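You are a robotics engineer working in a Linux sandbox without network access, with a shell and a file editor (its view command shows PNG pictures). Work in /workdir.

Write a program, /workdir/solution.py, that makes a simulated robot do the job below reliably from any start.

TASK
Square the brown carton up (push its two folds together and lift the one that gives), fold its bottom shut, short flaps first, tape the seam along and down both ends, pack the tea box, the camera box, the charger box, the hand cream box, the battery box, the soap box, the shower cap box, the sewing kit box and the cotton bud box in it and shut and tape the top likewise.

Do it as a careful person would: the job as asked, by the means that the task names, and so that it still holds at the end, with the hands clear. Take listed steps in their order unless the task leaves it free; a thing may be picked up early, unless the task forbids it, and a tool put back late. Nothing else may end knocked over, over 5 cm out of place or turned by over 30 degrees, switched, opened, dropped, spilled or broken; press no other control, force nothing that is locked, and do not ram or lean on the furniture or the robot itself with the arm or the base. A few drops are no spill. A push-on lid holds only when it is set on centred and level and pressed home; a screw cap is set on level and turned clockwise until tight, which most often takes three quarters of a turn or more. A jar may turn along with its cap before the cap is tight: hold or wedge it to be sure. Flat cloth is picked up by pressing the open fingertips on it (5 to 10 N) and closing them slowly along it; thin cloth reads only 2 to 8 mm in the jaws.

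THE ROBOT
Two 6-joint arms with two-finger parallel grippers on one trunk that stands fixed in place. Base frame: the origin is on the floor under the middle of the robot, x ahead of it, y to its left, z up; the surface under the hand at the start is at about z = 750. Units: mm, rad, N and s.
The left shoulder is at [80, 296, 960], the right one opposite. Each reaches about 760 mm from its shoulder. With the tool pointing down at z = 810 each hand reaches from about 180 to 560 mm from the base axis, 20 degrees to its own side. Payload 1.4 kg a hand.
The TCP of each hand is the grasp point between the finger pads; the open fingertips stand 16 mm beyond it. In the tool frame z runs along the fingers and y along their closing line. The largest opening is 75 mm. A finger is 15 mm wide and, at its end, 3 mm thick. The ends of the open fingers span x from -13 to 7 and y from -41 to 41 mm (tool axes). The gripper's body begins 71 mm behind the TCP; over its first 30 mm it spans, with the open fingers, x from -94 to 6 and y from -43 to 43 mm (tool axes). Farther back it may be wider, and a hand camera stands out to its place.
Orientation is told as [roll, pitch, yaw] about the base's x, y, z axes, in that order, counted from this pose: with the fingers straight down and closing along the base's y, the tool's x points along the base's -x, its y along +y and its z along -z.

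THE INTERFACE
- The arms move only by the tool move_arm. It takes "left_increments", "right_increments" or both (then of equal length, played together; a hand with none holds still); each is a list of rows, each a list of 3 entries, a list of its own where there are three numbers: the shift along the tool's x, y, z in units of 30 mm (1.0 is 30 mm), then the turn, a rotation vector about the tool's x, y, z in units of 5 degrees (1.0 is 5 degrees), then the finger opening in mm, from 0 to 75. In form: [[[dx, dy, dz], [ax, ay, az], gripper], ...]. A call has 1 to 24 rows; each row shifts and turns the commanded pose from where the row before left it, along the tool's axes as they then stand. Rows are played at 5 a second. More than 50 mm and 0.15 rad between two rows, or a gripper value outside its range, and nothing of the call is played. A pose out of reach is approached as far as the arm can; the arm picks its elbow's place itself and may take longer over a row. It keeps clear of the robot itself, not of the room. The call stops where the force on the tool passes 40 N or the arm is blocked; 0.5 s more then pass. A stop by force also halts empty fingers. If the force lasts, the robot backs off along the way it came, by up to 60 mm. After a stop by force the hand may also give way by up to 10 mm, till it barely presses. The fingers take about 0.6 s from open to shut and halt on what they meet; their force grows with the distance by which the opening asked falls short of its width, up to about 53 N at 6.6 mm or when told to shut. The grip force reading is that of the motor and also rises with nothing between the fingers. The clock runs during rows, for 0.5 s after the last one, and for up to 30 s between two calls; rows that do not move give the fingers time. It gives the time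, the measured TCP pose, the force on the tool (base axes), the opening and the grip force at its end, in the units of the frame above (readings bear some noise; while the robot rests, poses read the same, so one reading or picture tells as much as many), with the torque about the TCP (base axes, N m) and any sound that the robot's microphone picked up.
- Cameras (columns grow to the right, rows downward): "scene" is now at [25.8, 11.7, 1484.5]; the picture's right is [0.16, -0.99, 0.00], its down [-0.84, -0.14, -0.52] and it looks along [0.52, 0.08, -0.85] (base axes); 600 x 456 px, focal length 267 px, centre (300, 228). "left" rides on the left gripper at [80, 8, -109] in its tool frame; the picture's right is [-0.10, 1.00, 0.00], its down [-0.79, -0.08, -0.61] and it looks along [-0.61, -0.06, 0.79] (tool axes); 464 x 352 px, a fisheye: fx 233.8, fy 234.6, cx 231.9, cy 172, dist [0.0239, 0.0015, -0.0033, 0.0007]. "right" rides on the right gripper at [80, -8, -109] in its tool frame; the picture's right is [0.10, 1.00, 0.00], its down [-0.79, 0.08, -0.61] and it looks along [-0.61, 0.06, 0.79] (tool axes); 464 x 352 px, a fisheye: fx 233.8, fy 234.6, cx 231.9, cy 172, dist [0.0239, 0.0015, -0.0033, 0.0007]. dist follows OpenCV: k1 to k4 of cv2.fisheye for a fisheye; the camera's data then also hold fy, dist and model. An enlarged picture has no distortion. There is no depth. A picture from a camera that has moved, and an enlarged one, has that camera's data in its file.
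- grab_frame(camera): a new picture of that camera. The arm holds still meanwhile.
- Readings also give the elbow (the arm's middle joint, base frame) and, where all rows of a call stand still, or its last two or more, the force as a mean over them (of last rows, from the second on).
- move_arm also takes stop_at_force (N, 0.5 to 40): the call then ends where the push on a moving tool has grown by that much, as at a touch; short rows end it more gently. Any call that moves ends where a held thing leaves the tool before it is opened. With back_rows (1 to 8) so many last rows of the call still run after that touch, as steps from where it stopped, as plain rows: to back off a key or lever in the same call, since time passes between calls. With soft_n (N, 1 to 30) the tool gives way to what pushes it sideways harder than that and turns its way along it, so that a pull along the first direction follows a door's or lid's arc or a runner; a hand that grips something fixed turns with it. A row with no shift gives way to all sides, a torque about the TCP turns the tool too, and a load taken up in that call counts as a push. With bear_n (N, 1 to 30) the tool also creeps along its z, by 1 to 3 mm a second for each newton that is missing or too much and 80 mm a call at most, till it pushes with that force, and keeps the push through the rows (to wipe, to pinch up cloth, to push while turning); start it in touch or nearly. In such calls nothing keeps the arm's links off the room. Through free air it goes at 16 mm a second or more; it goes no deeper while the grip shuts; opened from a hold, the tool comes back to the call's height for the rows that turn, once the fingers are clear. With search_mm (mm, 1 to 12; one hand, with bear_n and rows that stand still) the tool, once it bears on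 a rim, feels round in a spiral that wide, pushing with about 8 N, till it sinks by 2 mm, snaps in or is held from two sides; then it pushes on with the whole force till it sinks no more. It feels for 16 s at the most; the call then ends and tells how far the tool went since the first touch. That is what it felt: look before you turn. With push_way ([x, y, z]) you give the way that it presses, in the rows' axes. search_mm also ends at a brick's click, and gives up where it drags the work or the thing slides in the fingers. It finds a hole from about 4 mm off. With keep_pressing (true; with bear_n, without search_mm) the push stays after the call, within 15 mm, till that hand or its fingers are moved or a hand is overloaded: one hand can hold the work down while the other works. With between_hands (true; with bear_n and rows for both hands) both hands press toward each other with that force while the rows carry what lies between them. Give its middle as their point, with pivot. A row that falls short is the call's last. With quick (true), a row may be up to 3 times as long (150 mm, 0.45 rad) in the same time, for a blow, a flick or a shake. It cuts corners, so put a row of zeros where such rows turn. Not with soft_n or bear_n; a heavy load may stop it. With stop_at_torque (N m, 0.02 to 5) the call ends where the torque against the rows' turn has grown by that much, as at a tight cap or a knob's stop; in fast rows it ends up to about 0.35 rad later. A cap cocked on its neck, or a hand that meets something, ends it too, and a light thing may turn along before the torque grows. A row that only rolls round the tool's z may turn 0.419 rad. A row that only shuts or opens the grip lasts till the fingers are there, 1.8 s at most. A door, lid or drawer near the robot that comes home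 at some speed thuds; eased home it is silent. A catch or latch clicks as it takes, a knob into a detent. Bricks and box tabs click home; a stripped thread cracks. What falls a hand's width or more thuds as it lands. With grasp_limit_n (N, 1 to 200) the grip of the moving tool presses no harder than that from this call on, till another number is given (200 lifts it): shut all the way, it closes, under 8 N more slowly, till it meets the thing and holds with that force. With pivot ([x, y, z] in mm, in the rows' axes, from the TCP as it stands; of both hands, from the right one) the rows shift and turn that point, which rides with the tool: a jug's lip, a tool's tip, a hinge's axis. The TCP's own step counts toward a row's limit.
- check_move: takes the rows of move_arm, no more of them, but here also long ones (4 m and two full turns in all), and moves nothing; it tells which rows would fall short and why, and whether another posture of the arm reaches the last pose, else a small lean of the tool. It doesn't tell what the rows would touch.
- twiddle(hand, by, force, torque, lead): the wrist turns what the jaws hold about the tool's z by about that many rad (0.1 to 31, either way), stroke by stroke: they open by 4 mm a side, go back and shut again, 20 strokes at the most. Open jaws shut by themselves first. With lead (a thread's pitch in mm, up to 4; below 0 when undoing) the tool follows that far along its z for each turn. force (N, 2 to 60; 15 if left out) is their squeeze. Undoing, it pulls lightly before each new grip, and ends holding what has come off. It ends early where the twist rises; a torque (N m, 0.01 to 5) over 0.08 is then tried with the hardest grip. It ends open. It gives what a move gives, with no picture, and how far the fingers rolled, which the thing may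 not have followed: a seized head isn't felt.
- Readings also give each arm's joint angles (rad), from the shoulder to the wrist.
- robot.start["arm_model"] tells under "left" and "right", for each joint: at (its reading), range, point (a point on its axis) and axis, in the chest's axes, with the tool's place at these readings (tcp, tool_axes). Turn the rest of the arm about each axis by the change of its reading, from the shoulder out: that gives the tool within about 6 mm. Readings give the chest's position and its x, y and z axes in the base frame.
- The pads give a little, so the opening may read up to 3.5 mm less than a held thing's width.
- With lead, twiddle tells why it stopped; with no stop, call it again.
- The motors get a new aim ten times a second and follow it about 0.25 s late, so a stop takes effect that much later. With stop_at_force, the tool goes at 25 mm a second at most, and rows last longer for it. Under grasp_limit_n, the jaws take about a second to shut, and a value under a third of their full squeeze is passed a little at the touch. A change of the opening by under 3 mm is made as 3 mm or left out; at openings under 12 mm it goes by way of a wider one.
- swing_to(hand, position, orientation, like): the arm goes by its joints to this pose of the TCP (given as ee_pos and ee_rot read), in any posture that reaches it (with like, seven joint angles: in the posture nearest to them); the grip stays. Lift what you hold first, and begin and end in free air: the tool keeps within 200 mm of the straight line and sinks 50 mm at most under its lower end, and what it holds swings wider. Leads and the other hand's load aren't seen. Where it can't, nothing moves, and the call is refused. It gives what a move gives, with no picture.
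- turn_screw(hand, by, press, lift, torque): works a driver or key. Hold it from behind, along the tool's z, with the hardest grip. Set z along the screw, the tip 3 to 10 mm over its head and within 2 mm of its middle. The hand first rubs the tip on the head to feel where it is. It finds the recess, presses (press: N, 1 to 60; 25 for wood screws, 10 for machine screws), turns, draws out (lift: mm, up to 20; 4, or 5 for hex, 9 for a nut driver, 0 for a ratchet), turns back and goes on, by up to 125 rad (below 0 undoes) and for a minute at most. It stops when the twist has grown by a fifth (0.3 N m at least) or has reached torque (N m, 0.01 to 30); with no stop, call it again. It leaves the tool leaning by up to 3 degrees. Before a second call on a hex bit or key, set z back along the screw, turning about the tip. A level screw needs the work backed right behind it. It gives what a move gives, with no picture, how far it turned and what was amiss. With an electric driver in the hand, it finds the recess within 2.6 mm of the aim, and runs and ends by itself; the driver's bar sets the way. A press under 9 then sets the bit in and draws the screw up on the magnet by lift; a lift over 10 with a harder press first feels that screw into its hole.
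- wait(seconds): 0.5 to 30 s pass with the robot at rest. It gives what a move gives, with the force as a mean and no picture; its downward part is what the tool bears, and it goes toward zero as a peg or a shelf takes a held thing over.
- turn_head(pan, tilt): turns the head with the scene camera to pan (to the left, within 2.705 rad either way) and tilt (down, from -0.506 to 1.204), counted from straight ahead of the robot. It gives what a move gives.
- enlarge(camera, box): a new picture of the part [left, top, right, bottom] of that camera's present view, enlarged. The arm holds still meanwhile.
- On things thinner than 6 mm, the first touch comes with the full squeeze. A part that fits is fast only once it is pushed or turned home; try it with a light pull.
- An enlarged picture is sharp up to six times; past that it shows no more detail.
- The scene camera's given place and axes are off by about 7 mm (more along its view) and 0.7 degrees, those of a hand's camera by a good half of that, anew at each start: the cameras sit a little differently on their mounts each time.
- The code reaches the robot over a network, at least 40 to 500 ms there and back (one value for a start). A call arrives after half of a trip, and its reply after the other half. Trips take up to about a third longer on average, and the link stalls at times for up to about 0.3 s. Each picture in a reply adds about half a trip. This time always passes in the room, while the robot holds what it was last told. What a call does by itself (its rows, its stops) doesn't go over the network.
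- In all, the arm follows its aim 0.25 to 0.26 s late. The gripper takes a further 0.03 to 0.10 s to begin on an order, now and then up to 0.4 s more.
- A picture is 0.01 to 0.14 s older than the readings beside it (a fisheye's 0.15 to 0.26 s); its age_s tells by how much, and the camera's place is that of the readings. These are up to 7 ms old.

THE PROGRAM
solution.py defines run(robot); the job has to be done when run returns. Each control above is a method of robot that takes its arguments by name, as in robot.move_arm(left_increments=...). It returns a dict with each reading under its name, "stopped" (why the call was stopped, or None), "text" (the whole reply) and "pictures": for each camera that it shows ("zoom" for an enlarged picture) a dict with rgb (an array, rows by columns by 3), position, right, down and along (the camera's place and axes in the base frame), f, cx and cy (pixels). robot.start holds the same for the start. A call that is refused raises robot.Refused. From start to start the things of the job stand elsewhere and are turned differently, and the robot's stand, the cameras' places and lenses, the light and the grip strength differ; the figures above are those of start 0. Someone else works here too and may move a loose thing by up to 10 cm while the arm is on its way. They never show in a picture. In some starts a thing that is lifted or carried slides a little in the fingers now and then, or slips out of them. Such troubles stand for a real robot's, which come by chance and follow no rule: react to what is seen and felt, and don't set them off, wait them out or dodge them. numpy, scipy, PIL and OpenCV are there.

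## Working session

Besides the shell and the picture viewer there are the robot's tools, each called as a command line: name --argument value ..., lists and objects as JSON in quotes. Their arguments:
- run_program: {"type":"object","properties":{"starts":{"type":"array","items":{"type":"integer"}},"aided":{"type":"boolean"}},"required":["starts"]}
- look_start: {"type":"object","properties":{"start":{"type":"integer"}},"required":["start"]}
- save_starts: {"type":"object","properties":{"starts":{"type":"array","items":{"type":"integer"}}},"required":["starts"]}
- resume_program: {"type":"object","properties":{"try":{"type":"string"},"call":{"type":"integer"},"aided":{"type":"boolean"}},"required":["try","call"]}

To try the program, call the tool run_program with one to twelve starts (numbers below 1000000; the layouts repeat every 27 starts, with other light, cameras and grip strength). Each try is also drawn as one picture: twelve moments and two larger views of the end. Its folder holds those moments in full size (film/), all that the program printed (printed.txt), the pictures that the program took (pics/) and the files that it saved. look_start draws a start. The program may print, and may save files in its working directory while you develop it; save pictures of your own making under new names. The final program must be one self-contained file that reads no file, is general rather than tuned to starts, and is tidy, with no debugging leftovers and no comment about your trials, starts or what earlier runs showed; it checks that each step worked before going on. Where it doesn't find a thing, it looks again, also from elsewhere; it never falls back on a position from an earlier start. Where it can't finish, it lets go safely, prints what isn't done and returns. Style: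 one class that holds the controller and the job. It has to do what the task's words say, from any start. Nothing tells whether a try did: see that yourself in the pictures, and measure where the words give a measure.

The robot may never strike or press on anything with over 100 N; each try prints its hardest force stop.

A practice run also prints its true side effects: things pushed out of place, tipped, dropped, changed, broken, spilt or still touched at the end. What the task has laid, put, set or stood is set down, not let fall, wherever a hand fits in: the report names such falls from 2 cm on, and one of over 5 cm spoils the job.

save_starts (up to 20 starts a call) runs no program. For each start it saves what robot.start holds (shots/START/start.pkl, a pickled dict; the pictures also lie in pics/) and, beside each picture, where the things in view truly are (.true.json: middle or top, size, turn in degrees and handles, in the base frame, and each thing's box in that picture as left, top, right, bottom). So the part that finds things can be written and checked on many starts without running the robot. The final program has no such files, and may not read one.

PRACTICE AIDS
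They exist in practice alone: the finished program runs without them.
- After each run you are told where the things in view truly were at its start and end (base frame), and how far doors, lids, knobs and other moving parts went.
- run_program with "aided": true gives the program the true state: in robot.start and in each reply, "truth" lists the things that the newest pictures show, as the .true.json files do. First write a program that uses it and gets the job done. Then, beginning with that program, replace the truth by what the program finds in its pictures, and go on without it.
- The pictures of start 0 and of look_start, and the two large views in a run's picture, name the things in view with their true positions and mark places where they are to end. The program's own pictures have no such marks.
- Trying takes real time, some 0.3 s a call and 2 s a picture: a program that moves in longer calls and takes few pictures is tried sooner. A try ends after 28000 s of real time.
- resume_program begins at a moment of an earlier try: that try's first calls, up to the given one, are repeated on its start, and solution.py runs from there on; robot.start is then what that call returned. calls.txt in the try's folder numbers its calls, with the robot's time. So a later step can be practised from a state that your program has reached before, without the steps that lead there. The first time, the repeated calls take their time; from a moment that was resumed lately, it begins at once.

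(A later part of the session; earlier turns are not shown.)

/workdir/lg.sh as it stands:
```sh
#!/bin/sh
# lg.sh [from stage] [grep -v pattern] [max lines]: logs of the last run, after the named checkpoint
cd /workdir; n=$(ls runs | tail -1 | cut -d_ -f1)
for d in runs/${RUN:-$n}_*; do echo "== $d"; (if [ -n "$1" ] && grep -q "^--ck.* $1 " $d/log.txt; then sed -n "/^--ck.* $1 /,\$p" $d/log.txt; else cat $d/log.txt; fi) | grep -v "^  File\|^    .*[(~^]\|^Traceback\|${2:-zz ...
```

run_program --starts '[0,5,6,7,9,10,11,13]' --aided true

```text
start 0: the program ran to its end; ended at 1101 s after 650 calls; force stops 0; side effects: post carton back top is still touched; post carton front top is still touched; post gun is still touched; picture: runs/114_start0/film.png
truly, at the start (base frame, mm): brown carton middle [375.0, -38.0, 752.0], turned -78.0 degrees; tea box middle [364.0, 145.0, 773.0], turned -100.0 degrees; brown carton inside top [331.0, -47.0, 838.0], turned -78.0 degrees; camera box middle [471.0, 197.0, 772.0], turned -64.0 degrees; charger box middle [549.0, 112.0, 767.0], turned 169.0 degrees; hand cream box middle [350.0, 265.0, 768.0], turned 124.0 degrees; battery box middle [645.0, 132.0, 764.0], turned 36.0 degrees; soap box middle [647.0, 230.0, 762.0], turned 177.0 degrees; shower cap box middle [362.0, 346.0, 762.0], turned -168.0 degrees; sewing kit box middle [495.0, 290.0, 760.0], turned 75.0 degrees; cotton bud box middle [628.0, -119.0, 761.0], turned -148.0 degrees; brown carton front bottom flap middle [283.0, -57.0, 752.0], turned to 0.0 degrees (shut 90.0, open 0.0); brown carton left bottom flap middle [279.0, -22.0, 759.0], turned to 0.0 degrees (shut 90.0, open 0.0); brown carton left wall middle [367.0, -4.0,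 759.0], turned to 2.0 degrees (shut 90.0, open 0.0); brown carton back bottom flap middle [317.0, -223.0, 762.0], turned to 0.0 degrees (shut 90.0, open 0.0); brown carton back wall middle [409.0, -204.0, 762.0], turned to 178.0 degrees (shut 90.0, open 0.0)
truly, at the end (base frame, mm): brown carton middle [531.0, -102.0, 802.0], turned -61.0 degrees; cotton bud box middle [431.0, -182.0, 810.0], turned -56.0 degrees; brown carton left top flap middle [420.0, -78.0, 849.0], turned to 90.0 degrees (shut 90.0, open 0.0); blue tape gun middle [568.0, -311.0, 1109.0], turned -84.0 degrees; brown carton left wall middle [397.0, -41.0, 802.0], turned to 87.8 degrees (shut 90.0, open 0.0); brown carton front top flap middle [494.0, -123.0, 853.0], turned to 90.3 degrees (shut 90.0, open 0.0); brown carton back top flap middle [421.0, -172.0, 853.0], turned to 90.0 degrees (shut 90.0, open 0.0); brown carton back wall middle [383.0, -193.0, 802.0], turned to 92.2 degrees (shut 90.0, open 0.0); brown carton right top flap middle [495.0, -217.0, 849.0], turned to 90.0 degrees (shut 90.0, open 0.0); brown carton right wall middle [517.0, -254.0, 802.0], turned to 87.8 degrees (shut 90.0, open 0.0); carton leaflet middle [822.0, -45.0, 883.0], turned -91.0 degrees
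truly, parts that move: brown carton front bottom flap turns from 90 (shut) to 0 (open) degrees: 0 at the start, -1.5 to 90 on the way, 90 at the end; brown carton left bottom flap turns from 90 (shut) to 0 (open) degrees: 0 at the start, -2.8 to 102.8 on the way, 89.7 at the end; brown carton left wall turns from 90 (shut) to 0 (open) degrees: 2 at the start, 2 to 121 on the way, 87.8 at the end; brown carton back bottom flap turns from 90 (shut) to 0 (open) degrees: 0 at the start, -1.7 to 90.3 on the way, 90 at the end; brown carton back wall turns from 90 (shut) to 0 (open) degrees: 178 at the start, 59 to 178 on the way, 92.2 at the end; brown carton back top flap turns from 90 (shut) to 0 (open) degrees: 0 at the start, 0 to 90 on the way, 90 at the end; brown carton left top flap turns from 90 (shut) to 0 (open) degrees: 0 at the start, -39 to 96 on the way, 90 at the end; brown carton front top flap turns from 90 (shut) to 0 (open) degrees: 0 at the start, -1.2 to 90.3 on the way, 90.3 at the end

  File "dev/e1.py", line 2, in tape
  File "tmp/all.py", line 1383, in start_tape
RuntimeError: the tape does not take

start 5: the program ran to its end; ended at 1592 s after 810 calls; force stops 0; side effects: post carton back top is still touched; post carton front top is still touched; post gun is still touched; picture: runs/114_start5/film.png
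truly, at the start (base frame, mm): tea box middle [450.0, 295.0, 773.0], turned 16.0 degrees; brown carton inside top [475.0, -110.0, 838.0], turned -90.0 degrees; camera box middle [707.0, 6.0, 772.0], turned 1.0 degrees; charger box middle [509.0, 62.0, 767.0], turned 10.0 degrees; hand cream box middle [760.0, 132.0, 768.0], turned 138.0 degrees; battery box middle [719.0, -132.0, 764.0], turned 14.0 degrees; soap box middle [669.0, 229.0, 762.0], turned 69.0 degrees; shower cap box middle [549.0, 205.0, 762.0], turned 172.0 degrees; sewing kit box middle [412.0, 80.0, 760.0], turned 104.0 degrees; cotton bud box middle [737.0, -273.0, 761.0], turned -125.0 degrees; brown carton front bottom flap middle [426.0, -110.0, 752.0], turned to 0.0 degrees (shut 90.0, open 0.0); brown carton left bottom flap middle [430.0, -75.0, 759.0], turned to 0.0 degrees (shut 90.0, open 0.0); brown carton back bottom flap middle [426.0, -280.0, 762.0], turned to 0.0 degrees (shut 90.0, open 0.0); brown carton left wall middle [520.0, -75.0, 759.0], turned to 2.0 degrees (shut 90.0, open 0.0); brown carton back wall middle [520.0, -280.0, 762.0], turned to 178.0 degrees (shut 90.0, open 0.0); brown carton left top flap middle [610.0, -75.0, 759.0], turned to 0.0 degrees (shut 90.0, open 0.0)
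truly, at the end (base frame, mm): brown carton middle [525.0, -109.0, 802.0], turned -62.0 degrees; cotton bud box middle [437.0, -196.0, 812.0], turned 118.0 degrees; brown carton left top flap middle [414.0, -82.0, 849.0], turned to 90.0 degrees (shut 90.0, open 0.0); brown carton left wall middle [393.0, -45.0, 802.0], turned to 87.9 degrees (shut 90.0, open 0.0); blue tape gun middle [546.0, -318.0, 1113.0], turned -70.0 degrees; brown carton front top flap middle [487.0, -129.0, 853.0], turned to 90.3 degrees (shut 90.0, open 0.0); brown carton back top flap middle [413.0, -176.0, 853.0], turned to 90.2 degrees (shut 90.0, open 0.0); brown carton back wall middle [375.0, -196.0, 802.0], turned to 92.1 degrees (shut 90.0, open 0.0); brown carton right top flap middle [486.0, -223.0, 849.0], turned to 90.0 degrees (shut 90.0, open 0.0); brown carton right wall middle [507.0, -260.0, 802.0], turned to 87.9 degrees (shut 90.0, open 0.0)
truly, parts that move: brown carton front bottom flap turns from 90 (shut) to 0 (open) degrees: 0 at the start, -1.5 to 90.3 on the way, 90 at the end; brown carton left bottom flap turns from 90 (shut) to 0 (open) degrees: 0 at the start, -2.1 to 108.7 on the way, 89.7 at the end; brown carton back bottom flap turns from 90 (shut) to 0 (open) degrees: 0 at the start, -1.5 to 90.3 on the way, 90 at the end; brown carton left wall turns from 90 (shut) to 0 (open) degrees: 2 at the start, 2 to 120.4 on the way, 87.9 at the end; brown carton back wall turns from 90 (shut) to 0 (open) degrees: 178 at the start, 59.6 to 178 on the way, 92.1 at the end; brown carton left top flap turns from 90 (shut) to 0 (open) degrees: 0 at the start, -38.8 to 95.9 on the way, 90 at the end; brown carton back top flap turns from 90 (shut) to 0 (open) degrees: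 0 at the start, 0 to 90.2 on the way, 90.2 at the end; brown carton right bottom flap turns from 90 (shut) to 0 (open) degrees: -0 at the start, -1.5 to 124.2 on the way, 89.7 at the end

  File "dev/e1.py", line 2, in tape
  File "tmp/all.py", line 1383, in start_tape
RuntimeError: the tape does not take

start 6: the program ran to its end; ended at 1194 s after 704 calls; force stops 1, the hardest at 40 N; side effects: post carton back top is still touched; post carton front top is still touched; post gun is still touched; picture: runs/114_start6/film.png
truly, at the start (base frame, mm): brown carton middle [481.0, -19.0, 752.0], turned -75.0 degrees; tea box middle [408.0, 186.0, 773.0], turned -88.0 degrees; brown carton inside top [438.0, -30.0, 838.0], turned -75.0 degrees; camera box middle [494.0, 248.0, 772.0], turned 115.0 degrees; charger box middle [591.0, 388.0, 767.0], turned -106.0 degrees; hand cream box middle [679.0, 226.0, 768.0], turned -80.0 degrees; battery box middle [754.0, 67.0, 764.0], turned 21.0 degrees; soap box middle [476.0, 374.0, 762.0], turned -136.0 degrees; shower cap box middle [659.0, 105.0, 762.0], turned 69.0 degrees; sewing kit box middle [587.0, 192.0, 760.0], turned 10.0 degrees; cotton bud box middle [718.0, -39.0, 761.0], turned -66.0 degrees; brown carton left bottom flap middle [385.0, -8.0, 759.0], turned to 0.0 degrees (shut 90.0, open 0.0); brown carton front bottom flap middle [390.0, -43.0, 752.0], turned to 0.0 degrees (shut 90.0, open 0.0); brown carton left wall middle [472.0, 15.0, 759.0], turned to 2.0 degrees (shut 90.0, open 0.0); brown carton back bottom flap middle [433.0, -207.0, 762.0], turned to 0.0 degrees (shut 90.0, open 0.0); brown carton left top flap middle [559.0, 38.0, 759.0], turned to 0.0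 degrees (shut 90.0, open 0.0)
truly, at the end (base frame, mm): brown carton middle [541.0, -109.0, 802.0], turned -60.0 degrees; cotton bud box middle [439.0, -189.0, 810.0], turned -57.0 degrees; brown carton left top flap middle [428.0, -85.0, 849.0], turned to 90.0 degrees (shut 90.0, open 0.0); brown carton left wall middle [406.0, -49.0, 802.0], turned to 88.2 degrees (shut 90.0, open 0.0); blue tape gun middle [565.0, -310.0, 1118.0], turned -73.0 degrees; brown carton front top flap middle [503.0, -130.0, 853.0], turned to 90.3 degrees (shut 90.0, open 0.0); brown carton back top flap middle [430.0, -178.0, 853.0], turned to 90.1 degrees (shut 90.0, open 0.0); brown carton back wall middle [393.0, -200.0, 802.0], turned to 91.8 degrees (shut 90.0, open 0.0); brown carton right top flap middle [505.0, -223.0, 849.0], turned to 90.0 degrees (shut 90.0, open 0.0); brown carton right wall middle [527.0, -260.0, 802.0], turned to 88.2 degrees (shut 90.0, open 0.0)
truly, parts that move: brown carton left bottom flap turns from 90 (shut) to 0 (open) degrees: 0 at the start, -2 to 93.4 on the way, 89.7 at the end; brown carton front bottom flap turns from 90 (shut) to 0 (open) degrees: 0 at the start, -1.5 to 90.3 on the way, 90 at the end; brown carton left wall turns from 90 (shut) to 0 (open) degrees: 2 at the start, 2 to 123.3 on the way, 88.2 at the end; brown carton back bottom flap turns from 90 (shut) to 0 (open) degrees: 0 at the start, -1.6 to 90.3 on the way, 90 at the end; brown carton left top flap turns from 90 (shut) to 0 (open) degrees: 0 at the start, -39.6 to 90 on the way, 90 at the end; brown carton back wall turns from 90 (shut) to 0 (open) degrees: 178 at the start, 56.7 to 178 on the way, 91.8 at the end; brown carton front top flap turns from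 90 (shut) to 0 (open) degrees: 0 at the start, -0.3 to 90.3 on the way, 90.3 at the end; brown carton back top flap turns from 90 (shut) to 0 (open) degrees: 0 at the start, 0 to 90.1 on the way, 90.1 at the end

  File "dev/e1.py", line 2, in tape
  File "tmp/all.py", line 1383, in start_tape
RuntimeError: the tape does not take

start 7: the program ran to its end; ended at 635 s after 346 calls; force stops 1, the hardest at 52 N; side effects: post tea is still touched; camera box was let fall 3 cm into its place; picture: runs/114_start7/film.png
truly, at the start (base frame, mm): brown carton middle [377.0, 15.0, 752.0], turned -93.0 degrees; tea box middle [345.0, 465.0, 773.0], turned 89.0 degrees; brown carton inside top [332.0, 18.0, 838.0], turned -93.0 degrees; camera box middle [368.0, 332.0, 772.0], turned 51.0 degrees; charger box middle [317.0, 197.0, 767.0], turned 23.0 degrees; hand cream box middle [516.0, 265.0, 768.0], turned -16.0 degrees; battery box middle [578.0, 1.0, 764.0], turned 157.0 degrees; soap box middle [460.0, 199.0, 762.0], turned -177.0 degrees; shower cap box middle [604.0, -104.0, 762.0], turned -87.0 degrees; sewing kit box middle [513.0, 354.0, 760.0], turned -74.0 degrees; cotton bud box middle [579.0, 162.0, 761.0], turned 39.0 degrees; brown carton front bottom flap middle [283.0, 20.0, 752.0], turned to 0.0 degrees (shut 90.0, open 0.0); brown carton left bottom flap middle [289.0, 55.0, 759.0], turned to 0.0 degrees (shut 90.0, open 0.0); brown carton back bottom flap middle [273.0, -149.0, 762.0], turned to 0.0 degrees (shut 90.0, open 0.0); brown carton left wall middle [379.0, 50.0, 759.0], turned to 2.0 degrees (shut 90.0, open 0.0); brown carton back wall middle [367.0, -154.0, 762.0], turned to 178.0 degrees (shut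 90.0, open 0.0)
truly, at the end (base frame, mm): brown carton middle [494.0, -16.0, 803.0], turned -91.0 degrees; tea box middle [436.0, 34.0, 780.0], turned 92.0 degrees; brown carton inside top [407.0, -15.0, 758.0], turned -91.0 degrees; camera box middle [372.0, 23.0, 794.0], turned -89.0 degrees; charger box middle [473.0, 481.0, 767.0], turned 22.0 degrees; hand cream box middle [516.0, 265.0, 768.0], turned -16.0 degrees; battery box middle [277.0, 380.0, 764.0], turned -116.0 degrees; soap box middle [411.0, 239.0, 762.0], turned 170.0 degrees; shower cap box middle [556.0, 431.0, 762.0], turned -31.0 degrees; sewing kit box middle [513.0, 354.0, 760.0], turned -74.0 degrees; cotton bud box middle [296.0, 255.0, 761.0], turned -56.0 degrees; brown carton back wall middle [320.0, -20.0, 802.0], turned to 92.2 degrees (shut 90.0, open 0.0); brown carton back bottom flap middle [364.0, -21.0, 752.0], turned to 90.0 degrees (shut 90.0, open 0.0); brown carton left bottom flap middle [409.0, 60.0, 755.0], turned to 89.7 degrees (shut 90.0, open 0.0); brown carton left wall middle [408.0, 104.0, 802.0], turned to 87.8 degrees (shut 90.0, open 0.0); brown carton back top flap middle [319.0, -20.0, 896.0], turned to -2.0 degrees (shut 90.0, open 0.0)
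truly, parts that move: brown carton front bottom flap turns from 90 (shut) to 0 (open) degrees: 0 at the start, -1.5 to 90.3 on the way, 90.1 at the end; brown carton left bottom flap turns from 90 (shut) to 0 (open) degrees: 0 at the start, -3.2 to 91.9 on the way, 89.7 at the end; brown carton back bottom flap turns from 90 (shut) to 0 (open) degrees: 0 at the start, -1.5 to 90.3 on the way, 90 at the end; brown carton left wall turns from 90 (shut) to 0 (open) degrees: 2 at the start, 2 to 124.6 on the way, 87.8 at the end; brown carton back wall turns from 90 (shut) to 0 (open) degrees: 178 at the start, 55.4 to 178 on the way, 92.2 at the end; brown carton back top flap turns from 90 (shut) to 0 (open) degrees: 0 at the start, -2 to 1.2 on the way, -2 at the end; brown carton left top flap turns from 90 (shut) to 0 (open) degrees: 0 at the start, -40.1 to 0.3 on the way, -36.5 at the end; brown carton front top flap turns from 90 (shut) to 0 (open) degrees: 0 at the start, -1.1 to 0.7 on the way, -0.7 at the end
or: stopped in row 2 (left hand): the force on the tool passed its limit at 52 N (the readings are from after the stop)

start 9: the program ran to its end; ended at 1038 s after 609 calls; force stops 0; side effects: post carton back top is still touched; post carton front top is still touched; post gun is still touched; picture: runs/114_start9/film.png
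truly, at the start (base frame, mm): brown carton middle [420.0, -10.0, 752.0], turned -90.0 degrees; tea box middle [588.0, 198.0, 773.0], turned -50.0 degrees; brown carton inside top [375.0, -10.0, 838.0], turned -90.0 degrees; camera box middle [323.0, 307.0, 772.0], turned -158.0 degrees; charger box middle [486.0, 357.0, 767.0], turned -8.0 degrees; hand cream box middle [483.0, 153.0, 768.0], turned -87.0 degrees; battery box middle [618.0, 22.0, 764.0], turned -7.0 degrees; soap box middle [413.0, 247.0, 762.0], turned -106.0 degrees; shower cap box middle [615.0, 120.0, 762.0], turned 176.0 degrees; sewing kit box middle [577.0, 310.0, 760.0], turned -114.0 degrees; cotton bud box middle [613.0, -201.0, 761.0], turned -121.0 degrees; brown carton front bottom flap middle [326.0, -10.0, 752.0], turned to 0.0 degrees (shut 90.0, open 0.0); brown carton back bottom flap middle [326.0, -180.0, 762.0], turned to 0.0 degrees (shut 90.0, open 0.0); brown carton left bottom flap middle [330.0, 25.0, 759.0], turned to 0.0 degrees (shut 90.0, open 0.0); brown carton back wall middle [420.0, -180.0, 762.0], turned to 178.0 degrees (shut 90.0, open 0.0); brown carton left wall middle [420.0, 25.0, 759.0], turned to 2.0 degrees (shut 90.0, open 0.0)
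truly, at the end (base frame, mm): brown carton middle [541.0, -109.0, 802.0], turned -58.0 degrees; cotton bud box middle [445.0, -193.0, 811.0], turned 123.0 degrees; brown carton left top flap middle [427.0, -89.0, 849.0], turned to 90.0 degrees (shut 90.0, open 0.0); blue tape gun middle [573.0, -310.0, 1118.0], turned -72.0 degrees; brown carton left wall middle [404.0, -53.0, 802.0], turned to 89.1 degrees (shut 90.0, open 0.0); brown carton back top flap middle [432.0, -180.0, 853.0], turned to 89.8 degrees (shut 90.0, open 0.0); brown carton front top flap middle [505.0, -132.0, 853.0], turned to 90.3 degrees (shut 90.0, open 0.0); brown carton back wall middle [395.0, -203.0, 802.0], turned to 90.9 degrees (shut 90.0, open 0.0); brown carton right top flap middle [509.0, -223.0, 849.0], turned to 90.0 degrees (shut 90.0, open 0.0); brown carton right wall middle [532.0, -260.0, 802.0], turned to 89.1 degrees (shut 90.0, open 0.0); carton leaflet middle [809.0, -45.0, 883.0], turned -90.0 degrees
truly, parts that move: brown carton front bottom flap turns from 90 (shut) to 0 (open) degrees: 0 at the start, -1.5 to 89.9 on the way, 89.9 at the end; brown carton back bottom flap turns from 90 (shut) to 0 (open) degrees: 0 at the start, -1.5 to 90.3 on the way, 90 at the end; brown carton left bottom flap turns from 90 (shut) to 0 (open) degrees: 0 at the start, -2.4 to 90 on the way, 89.7 at the end; brown carton back wall turns from 90 (shut) to 0 (open) degrees: 178 at the start, 59.2 to 178 on the way, 90.9 at the end; brown carton left wall turns from 90 (shut) to 0 (open) degrees: 2 at the start, 2 to 120.8 on the way, 89.1 at the end; brown carton back top flap turns from 90 (shut) to 0 (open) degrees: 0 at the start, 0 to 89.8 on the way, 89.8 at the end;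 brown carton left top flap turns from 90 (shut) to 0 (open) degrees: 0 at the start, -39.2 to 90 on the way, 90 at the end; brown carton front top flap turns from 90 (shut) to 0 (open) degrees: 0 at the start, -1.4 to 90.3 on the way, 90.3 at the end

  File "dev/e1.py", line 2, in tape
  File "tmp/all.py", line 1383, in start_tape
RuntimeError: the tape does not take

start 10: the program ran to its end; ended at 1449 s after 748 calls; force stops 0; side effects: post carton back top is still touched; post carton front top is still touched; post gun is still touched; picture: runs/114_start10/film.png
truly, at the start (base frame, mm): tea box middle [403.0, 135.0, 773.0], turned 112.0 degrees; brown carton inside top [482.0, -99.0, 838.0], turned -107.0 degrees; camera box middle [529.0, 211.0, 772.0], turned -148.0 degrees; charger box middle [496.0, 83.0, 767.0], turned -84.0 degrees; hand cream box middle [636.0, 192.0, 768.0], turned 23.0 degrees; battery box middle [759.0, -95.0, 764.0], turned -129.0 degrees; soap box middle [411.0, 292.0, 762.0], turned 92.0 degrees; shower cap box middle [617.0, 82.0, 762.0], turned 98.0 degrees; sewing kit box middle [697.0, 114.0, 760.0], turned -166.0 degrees; cotton bud box middle [735.0, -188.0, 761.0], turned 53.0 degrees; brown carton back bottom flap middle [386.0, -247.0, 762.0], turned to 0.0 degrees (shut 90.0, open 0.0); brown carton front bottom flap middle [434.0, -84.0, 752.0], turned to 0.0 degrees (shut 90.0, open 0.0); brown carton left bottom flap middle [448.0, -52.0, 759.0], turned to 0.0 degrees (shut 90.0, open 0.0); brown carton back wall middle [476.0, -274.0, 762.0], turned to 178.0 degrees (shut 90.0, open 0.0); brown carton left wall middle [534.0, -78.0, 759.0], turned to 2.0 degrees (shut 90.0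, open 0.0); brown carton back top flap middle [566.0, -301.0, 762.0], turned to 0.0 degrees (shut 90.0, open 0.0)
truly, at the end (base frame, mm): brown carton middle [532.0, -106.0, 802.0], turned -62.0 degrees; cotton bud box middle [435.0, -188.0, 811.0], turned -61.0 degrees; brown carton left top flap middle [421.0, -80.0, 849.0], turned to 90.0 degrees (shut 90.0, open 0.0); blue tape gun middle [558.0, -315.0, 1111.0], turned -76.0 degrees; brown carton left wall middle [399.0, -43.0, 802.0], turned to 87.9 degrees (shut 90.0, open 0.0); brown carton front top flap middle [494.0, -127.0, 853.0], turned to 90.3 degrees (shut 90.0, open 0.0); brown carton back top flap middle [420.0, -173.0, 853.0], turned to 90.3 degrees (shut 90.0, open 0.0); brown carton back wall middle [382.0, -194.0, 802.0], turned to 92.1 degrees (shut 90.0, open 0.0); brown carton right top flap middle [493.0, -220.0, 849.0], turned to 90.0 degrees (shut 90.0, open 0.0); brown carton right wall middle [515.0, -257.0, 802.0], turned to 87.9 degrees (shut 90.0, open 0.0)
truly, parts that move: brown carton back bottom flap turns from 90 (shut) to 0 (open) degrees: 0 at the start, -1.5 to 90.3 on the way, 90 at the end; brown carton front bottom flap turns from 90 (shut) to 0 (open) degrees: 0 at the start, -1.1 to 90 on the way, 90 at the end; brown carton left bottom flap turns from 90 (shut) to 0 (open) degrees: 0 at the start, -1.9 to 93.7 on the way, 89.7 at the end; brown carton back wall turns from 90 (shut) to 0 (open) degrees: 178 at the start, 58.2 to 178 on the way, 92.1 at the end; brown carton left wall turns from 90 (shut) to 0 (open) degrees: 2 at the start, 2 to 92.7 on the way, 87.9 at the end; brown carton back top flap turns from 90 (shut) to 0 (open) degrees: 0 at the start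, 0 to 90.3 on the way, 90.3 at the end; brown carton right bottom flap turns from 90 (shut) to 0 (open) degrees: -0 at the start, -0.7 to 116.1 on the way, 89.7 at the end; brown carton left top flap turns from 90 (shut) to 0 (open) degrees: 0 at the start, -40.3 to 92.2 on the way, 90 at the end

  File "dev/e1.py", line 2, in tape
  File "tmp/all.py", line 1383, in start_tape
RuntimeError: the tape does not take

start 11: the program ran to its end; ended at 1179 s after 657 calls; force stops 0; side effects: post carton front top is still touched; post gun is still touched; picture: runs/114_start11/film.png
truly, at the start (base frame, mm): brown carton middle [410.0, -70.0, 752.0], turned -86.0 degrees; tea box middle [294.0, 290.0, 773.0], turned -95.0 degrees; brown carton inside top [366.0, -74.0, 838.0], turned -86.0 degrees; camera box middle [530.0, 272.0, 772.0], turned -121.0 degrees; charger box middle [417.0, 328.0, 767.0], turned -171.0 degrees; hand cream box middle [410.0, 152.0, 768.0], turned -94.0 degrees; battery box middle [641.0, -91.0, 764.0], turned 34.0 degrees; soap box middle [292.0, 92.0, 762.0], turned -94.0 degrees; shower cap box middle [646.0, 127.0, 762.0], turned -14.0 degrees; sewing kit box middle [595.0, 21.0, 760.0], turned -11.0 degrees; cotton bud box middle [624.0, -186.0, 761.0], turned -172.0 degrees; brown carton left bottom flap middle [318.0, -42.0, 759.0], turned to 0.0 degrees (shut 90.0, open 0.0); brown carton front bottom flap middle [317.0, -77.0, 752.0], turned to 0.0 degrees (shut 90.0, open 0.0); brown carton left wall middle [408.0, -35.0, 759.0], turned to 2.0 degrees (shut 90.0, open 0.0); brown carton back bottom flap middle [329.0, -247.0, 762.0], turned to 0.0 degrees (shut 90.0, open 0.0); brown carton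 left top flap middle [497.0, -29.0, 759.0], turned to 0.0 degrees (shut 90.0, open 0.0)
truly, at the end (base frame, mm): brown carton middle [557.0, -116.0, 802.0], turned -63.0 degrees; sewing kit box middle [459.0, -196.0, 790.0], turned -58.0 degrees; cotton bud box middle [449.0, -196.0, 811.0], turned 119.0 degrees; brown carton left top flap middle [447.0, -87.0, 849.0], turned to 90.0 degrees (shut 90.0, open 0.0); brown carton left wall middle [426.0, -49.0, 802.0], turned to 88.1 degrees (shut 90.0, open 0.0); blue tape gun middle [566.0, -330.0, 1113.0], turned -50.0 degrees; brown carton front top flap middle [519.0, -136.0, 853.0], turned to 90.3 degrees (shut 90.0, open 0.0); brown carton back top flap middle [443.0, -180.0, 853.0], turned to 90.3 degrees (shut 90.0, open 0.0); brown carton back wall middle [405.0, -199.0, 802.0], turned to 91.9 degrees (shut 90.0, open 0.0); brown carton right top flap middle [515.0, -229.0, 849.0], turned to 90.0 degrees (shut 90.0, open 0.0); brown carton right wall middle [536.0, -267.0, 802.0], turned to 88.1 degrees (shut 90.0, open 0.0); carton leaflet middle [815.0, -82.0, 883.0], turned -88.0 degrees
truly, parts that move: brown carton left bottom flap turns from 90 (shut) to 0 (open) degrees: 0 at the start, -3.1 to 91.6 on the way, 89.7 at the end; brown carton front bottom flap turns from 90 (shut) to 0 (open) degrees: 0 at the start, -1.5 to 90.1 on the way, 90 at the end; brown carton left wall turns from 90 (shut) to 0 (open) degrees: 2 at the start, 2 to 120.2 on the way, 88.1 at the end; brown carton back bottom flap turns from 90 (shut) to 0 (open) degrees: 0 at the start, -1.6 to 90.3 on the way, 90 at the end; brown carton left top flap turns from 90 (shut) to 0 (open) degrees: 0 at the start, -41.5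 to 92.5 on the way, 90 at the end; brown carton back wall turns from 90 (shut) to 0 (open) degrees: 178 at the start, 59.8 to 178 on the way, 91.9 at the end; brown carton back top flap turns from 90 (shut) to 0 (open) degrees: 0 at the start, 0 to 90.3 on the way, 90.3 at the end; brown carton front top flap turns from 90 (shut) to 0 (open) degrees: 0 at the start, -1.5 to 90.3 on the way, 90.3 at the end

  File "dev/e1.py", line 2, in tape
  File "tmp/all.py", line 1383, in start_tape
RuntimeError: the tape does not take

start 13: the program ran to its end; ended at 1312 s after 817 calls; force stops 0; side effects: post carton front top is still touched; post gun is still touched; picture: runs/114_start13/film.png
truly, at the start (base frame, mm): tea box middle [410.0, 145.0, 773.0], turned 170.0 degrees; brown carton inside top [422.0, -104.0, 838.0], turned -86.0 degrees; camera box middle [523.0, 260.0, 772.0], turned 47.0 degrees; charger box middle [503.0, 86.0, 767.0], turned -92.0 degrees; hand cream box middle [716.0, -38.0, 768.0], turned -68.0 degrees; battery box middle [712.0, -209.0, 764.0], turned 175.0 degrees; soap box middle [703.0, 85.0, 762.0], turned 47.0 degrees; shower cap box middle [744.0, 204.0, 762.0], turned 67.0 degrees; sewing kit box middle [611.0, 91.0, 760.0], turned -8.0 degrees; cotton bud box middle [692.0, -333.0, 761.0], turned -129.0 degrees; brown carton front bottom flap middle [372.0, -107.0, 752.0], turned to 0.0 degrees (shut 90.0, open 0.0); brown carton left bottom flap middle [374.0, -72.0, 759.0], turned to 0.0 degrees (shut 90.0, open 0.0); brown carton back bottom flap middle [384.0, -277.0, 762.0], turned to 0.0 degrees (shut 90.0, open 0.0); brown carton left wall middle [464.0, -66.0, 759.0], turned to 2.0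 degrees (shut 90.0, open 0.0); brown carton back wall middle [477.0, -270.0, 762.0], turned to 178.0 degrees (shut 90.0, open 0.0); brown carton left top flap middle [554.0, -60.0, 759.0], turned to 0.0 degrees (shut 90.0, open 0.0)
truly, at the end (base frame, mm): brown carton middle [546.0, -118.0, 802.0], turned -60.0 degrees; cotton bud box middle [451.0, -201.0, 811.0], turned 118.0 degrees; brown carton left top flap middle [433.0, -94.0, 849.0], turned to 90.0 degrees (shut 90.0, open 0.0); blue tape gun middle [564.0, -324.0, 1112.0], turned -65.0 degrees; brown carton left wall middle [411.0, -57.0, 802.0], turned to 89.0 degrees (shut 90.0, open 0.0); brown carton back top flap middle [434.0, -185.0, 853.0], turned to 90.1 degrees (shut 90.0, open 0.0); brown carton front top flap middle [508.0, -140.0, 853.0], turned to 90.3 degrees (shut 90.0, open 0.0); brown carton left bottom flap middle [433.0, -94.0, 755.0], turned to 89.7 degrees (shut 90.0, open 0.0); brown carton back wall middle [396.0, -207.0, 802.0], turned to 91.0 degrees (shut 90.0, open 0.0); brown carton right top flap middle [509.0, -231.0, 849.0], turned to 90.0 degrees (shut 90.0, open 0.0); brown carton right wall middle [531.0, -269.0, 802.0], turned to 89.0 degrees (shut 90.0, open 0.0)
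truly, parts that move: brown carton front bottom flap turns from 90 (shut) to 0 (open) degrees: 0 at the start, -1.5 to 90.3 on the way, 90 at the end; brown carton left bottom flap turns from 90 (shut) to 0 (open) degrees: 0 at the start, -2.1 to 94.4 on the way, 89.7 at the end; brown carton back bottom flap turns from 90 (shut) to 0 (open) degrees: 0 at the start, -1.6 to 90.3 on the way, 90 at the end; brown carton left wall turns from 90 (shut) to 0 (open) degrees: 2 at the start, 2 to 92.7 on the way, 89 at the end; brown carton back wall turns from 90 (shut) to 0 (open) degrees: 178 at the start, 58.5 to 178 on the way, 91 at the end; brown carton left top flap turns from 90 (shut) to 0 (open) degrees: 0 at the start, -39.9 to 90 on the way, 90 at the end; brown carton back top flap turns from 90 (shut) to 0 (open) degrees: 0 at the start, 0 to 90.1 on the way, 90.1 at the end; brown carton front top flap turns from 90 (shut) to 0 (open) degrees: 0 at the start, -1.2 to 90.3 on the way, 90.3 at the end

  File "dev/e1.py", line 2, in tape
  File "tmp/all.py", line 1383, in start_tape
RuntimeError: the tape does not take
```

```bash
cd /workdir; ./lg.sh long2 zzzz 30 | head -75; grep -h "^--ck.*long2" runs/114*/log.txt
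```

```text
== runs/114_start0
--ck 601 long2 t 1020.2
605 gun [ 405. -588.] 30 m=0.61 err=[-1. -1.] 0 tilt=0
617 roller [ 3.4  5.5 -4.5] m=0.97 seen [161.1  -5.5  29.6]
  roller true [159.   -2.7  32.1] read [165.8  -0.7  33.8]
  roller true [136.1   4.4 -57.3] read [134.    0.6 -61.5]
623 lays False snap, rip l tip=[-81.  -4.   7.] err=[-6. -4.  0.] op=52.7 r tip=[134.   0.  -5.] err=[0. 0. 1.] op=21.8 
625 lays True rip, rip l tip=[-81.  -4.   7.] err=[-6. -4.  0.] op=52.7 r tip=[38. -3. 17.] err=[ 3. -3. -2.] op=21.8 
  roller true [38.8 -1.7 19.6] read [37.8 -2.9 17.4]
629 roller [ 4.8  7.5 -5.4] m=0.95 seen [162.9  -1.5  32.2]
  roller true [164.4   3.3  31.8] read [164.7  -0.5  33.9]
  roller true [137.4   2.7 -59.5] read [134.   -0.2 -61.9]
634 lays False rip, snap, rip l tip=[-81.  -4.   7.] err=[-6. -4.  0.] op=52.7 r tip=[134.  -1.  -5.] err=[-0. -1.  1.] op=21.8 
636 lays True rip, rip l tip=[-81.  -4.   7.] err=[-6. -4.  0.] op=52.9 r tip=[38. -2. 18.] err=[ 3. -2. -1.] op=21.8 
  roller true [39.3 -0.3 19.6] read [38.5 -2.3 18. ]
640 roller [ 5.7  9.1 -5.5] m=0.93 seen [164.7  -1.   33.7]
  roller true [166.8   4.3  32.7] read [166.   -0.7  34.9]
  roller true [134.8   2.6 -59.1] read [134.    0.4 -61.3]
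646 lays False rip, snap, rip l tip=[-81.  -4.   7.] err=[-6. -4.  0.] op=52.9 r tip=[133.   2.  -6.] err=[-1.  2.  0.] op=21.8 
648 lays True rip, rip l tip=[-81.  -4.   7.] err=[-6. -4.  0.] op=52.9 r tip=[36. -1. 18.] err=[ 1. -1. -1.] op=21.8 
  roller true [37.6  3.3 19.5] read [35.7 -0.7 18.2]
RuntimeError: the tape does not take
== runs/114_start10
--ck 702 long2 t 1357.5
706 gun [ 366. -650.] 21 m=0.47 None
714 roller [0.1 0.8 4.3] m=1.00 seen [164.5   5.3  36. ]
  roller true [160.    5.   37.7] read [165.2   1.1  36.6]
  roller true [133.5  -0.2 -58.5] read [134.    0.6 -61.5]
719 lays False rip, snap, rip l tip=[-79.  -6.   9.] err=[-4. -6.  2.] op=53.2 r tip=[135.   2.  -2.] err=[1. 2. 4.] op=21.8 
721 lays True rip, rip l tip=[-79.  -6.   9.] err=[-4. -5.  2.] op=53.2 r tip=[38. -2. 18.] err=[ 3. -2. -1.] op=21.8 
  roller true [34.8 -3.1 19.1] read [38.1 -2.5 18.4]
725 roller [1.3 3.1 5.1] m=0.99 seen [164.   -1.1  33.3]
  roller true [160.3  -0.5  32.5] read [166.1  -1.9  35. ]
  roller true [131.3  -1.2 -59.4] read [134.    1.3 -60.6]
732 lays False rip, snap, rip l tip=[-79.  -6.   9.] err=[-4. -6.  2.] op=53.2 r tip=[134.   1.  -3.] err=[0. 1. 3.] op=21.8 
734 lays True rip, rip l tip=[-79.  -6.   9.] err=[-4. -5.  2.] op=53.2 r tip=[38. -2. 18.] err=[ 3. -2. -1.] op=21.8 
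  roller true [37.  -3.6 19.1] read [37.7 -1.6 18.4]
738 roller [2.6 5.2 5.4] m=0.98 seen [163.3   0.1  33.9]
  roller true [160.8   0.4  33.5] read [165.1  -0.   35.6]
  roller true [133.8  -3.4 -60.5] read [134.  -0. -62.]
744 lays False rip, snap, rip l tip=[-79.  -6.   9.] err=[-4. -5.  2.] op=53.2 r tip=[134.   3.  -5.] err=[0. 3. 1.] op=21.8 
746 lays True rip, rip l tip=[-79.  -6.   9.] err=[-4. -5.  2.] op=53.2 r tip=[37.  2. 18.] err=[ 2.  2. -1.] op=21.8 
  roller true [38.  -1.6 19.1] read [37.3  1.5 18.5]
RuntimeError: the tape does not take
== runs/114_start11
--ck 606 long2 t 1091.0
610 gun [ 387. -615.] 27 m=0.61 None
620 roller [ 1.7  6.4 19.8] m=0.93 seen [161.5  19.3  31.2]
  roller true [169.5  17.3  29.5] read [167.4  -0.2  35.7]
  roller true [137.9  -3.2 -61.9] read [134.   -1.2 -61.9]
627 lays False rip, snap, rip l tip=[-81.  -5.   7.] err=[-4. -5.  0.] op=52.9 r tip=[134.  -1.  -1.] err=[-0. -1.  5.] op=22.0 
629 lays True rip, rip l tip=[-81.  -5.   7.] err=[-4. -5. -0.] op=52.9 r tip=[35. -5. 20.] err=[-0. -5.  1.] op=22.0 
  roller true [40.8 -7.1 19.3] read [34.7 -4.6 19.6]
635 roller [ 4.5 11.1 23.9] m=0.85 seen [161.8   4.7  31.8]
  roller true [164.1  -0.2  33.7] read [165.9   0.8  35.7]
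  roller true [138.   -5.1 -59. ] read [134.   -0.9 -62.9]
641 lays False rip, snap, rip l tip=[-81.  -5.   7.] err=[-4. -5. -0.] op=52.9 r tip=[135.   0.  -6.] err=[ 1.  0. -0.] op=22.0 
643 lays True rip l tip=[-81.  -5.   7.] err=[-4. -5. -0.] op=52.9 r tip=[37. -1. 20.] err=[ 2. -1.  1.] op=22.0 
  roller true [ 41.6 -10.   19.3] read [37.1 -1.4 19.5]
648 roller [ 6.5 14.8 23.6] m=0.78 seen [162.9   0.   33. ]
  roller true [167.5  -5.   34.5] read [166.    0.5  35.8]
  roller true [138.2  -3.6 -56.3] read [134.    2.  -60.6]
653 lays False snap, rip l tip=[-81.  -5.   7.] err=[-4. -5. -0.] op=52.9 r tip=[134.   0.  -5.] err=[0. 0. 1.] op=22.0 
655 lays True rip, rip l tip=[-81.  -5.   7.] err=[-4. -4. -0.] op=52.9 r tip=[37. -0. 20.] err=[ 2. -0.  1.] op=22.0 
  roller true [42.3 -8.9 19.2] read [36.8 -0.5 19.5]
RuntimeError: the tape does not take
== runs/114_start13
--ck 764 long2 t 1230.2
768 gun [ 345. -641.] 21 m=0.53 err=[-11.  -1.] 1 tilt=0
777 roller [-0.  -0.1 -0.7] m=1.00 seen [164.3  -1.5  35.8]
  roller true [163.6   6.6  32.2] read [164.2  -0.9  35.7]
  roller true [131.    5.8 -66.6] read [134.   -1.4 -64.7]
785 lays False rip, snap, rip l tip=[-81. -10.   7.] err=[ -5. -11.   0.] op=52.9 r tip=[133.   1.  -4.] err=[-1.  1.  2.] op=21.9 
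787 lays True rip, rip l tip=[-81. -10.   7.] err=[ -5. -11.   0.] op=52.9 r tip=[37. -2. 19.] err=[ 2. -2. -0.] op=21.9 
  roller true [33.5  7.  18.9] read [37.4 -1.6 18.6]
--ck 601 long2 t 1020.2
--ck 702 long2 t 1357.5
--ck 606 long2 t 1091.0
--ck 764 long2 t 1230.2
--ck 760 long2 t 1494.4
--ck 650 long2 t 1108.7
--ck 560 long2 t 957.5
```

View /workdir/runs/114_start0/film.png

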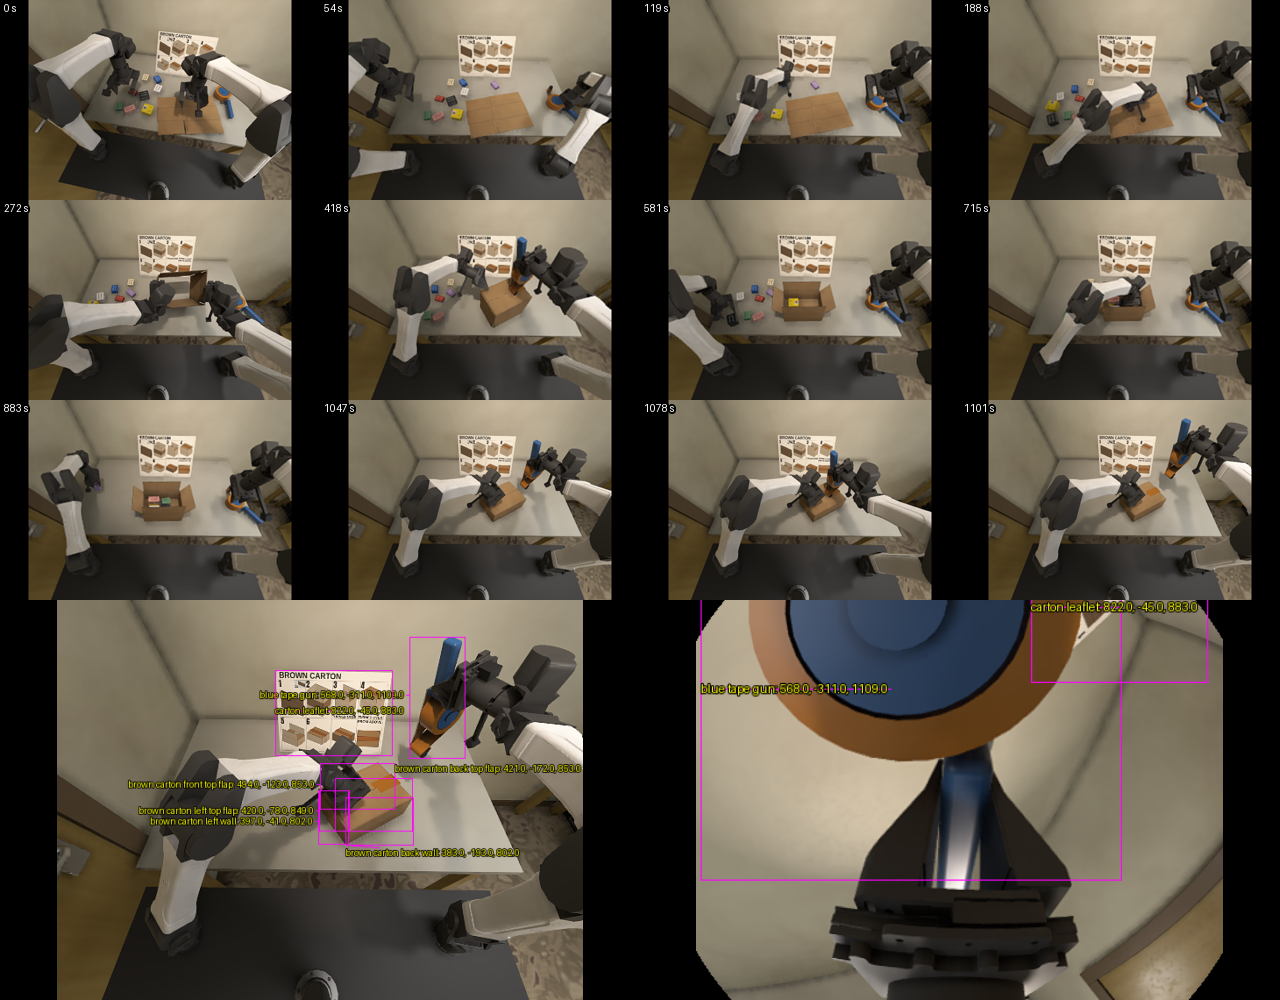

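```bash
cd /workdir; sed -n '/^--ck.* splayed /,$p' runs/114_start7/log.txt | grep -v "^  File\|^    .*[(~^]\|^Traceback" | cut -c1-170; grep -h "lays" runs/114_start{0,5,6}/log.txt | cut -c1-34 | paste -sd' '
```

```text
--ck 305 splayed t 569.3
311 carton 417 -22 0 90 -35 -33 3 -2 S q=0.87 err=[ 3. -3.] 1.7 sh-2 lt-36 rb90 rt-38
314 tea l grasp c=5 pitch=89 at=[351. 464. 773.] d=[ 3. -4.  2.],2 sc=2.5 true=[ 9. -5.  2.],1 tilt=90
321 carton 417 -22 0 90 -35 -33 3 -2 S q=0.87 err=[ 3. -3.] 1.7 sh-2 lt-36 rt-38
l tip=[-38.  26. -51.] err=[ 2. -1.  7.] op=60.8 
  in: | tea  -55,13,22 y0 t90
333 camer l grasp c=0 pitch=89 at=[374. 330. 772.] d=[ 2. -1.  4.],0 sc=1.8 true=[ 8. -3.  4.],-1 tilt=0
340 carton 417 -22 0 90 -35 -33 3 -2 S q=0.89 err=[ 3. -3.] 1.6 sh-2 lb90 lt-36 rt-37
l tip=[-40. -32. -23.] err=[ 3.  3. 35.] op=54.7 
STOP 346 stopped in row 2 (left hand): the force on the tool passed its limit at 52 N (the readings are from after the 
RuntimeError: stopped in row 2 (left hand): the force on the tool passed its limit at 52 N (the readings are from after the stop)
237 lays True rip l tip=[-76.  -6. 239 lays True rip, rip l tip=[-76. 245 lays True rip, rip, rip rip, r 247 lays True rip l tip=[-80.  63. 623 lays False snap, rip l tip=[-8 625 lays True rip, rip l tip=[-81. 634 lays False rip, snap, rip l ti 636 lays True rip, rip l tip=[-81. 646 lays False rip, snap, rip l ti 648 lays True rip, rip l tip=[-81. 385 lays True rip l tip=[-80.  -7. 387 lays True rip, rip l tip=[-79. 393 lays True rip, rip rip, rip, r 395 lays True rip l tip=[-83.  63. 784 lays False rip, snap, rip l ti 786 lays True rip, rip l tip=[-79. 795 lays False snap, rip l tip=[-7 797 lays True rip, rip l tip=[-79. 806 lays False snap, rip l tip=[-7 808 lays True rip, rip l tip=[-79. 290 lays True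 rip l tip=[-79.  -6. 292 lays True rip, rip l tip=[-76. 298 lays True rip, rip, rip rip, r 300 lays True rip l tip=[-81.  64. 671 lays False rip, snap, rip l ti 673 lays True rip, rip l tip=[-81. 683 lays False rip, snap, rip l ti 685 lays True rip l tip=[-81.  -4. 700 lays False snap, rip l tip=[-8 702 lays True rip l tip=[-81.  -4.
```

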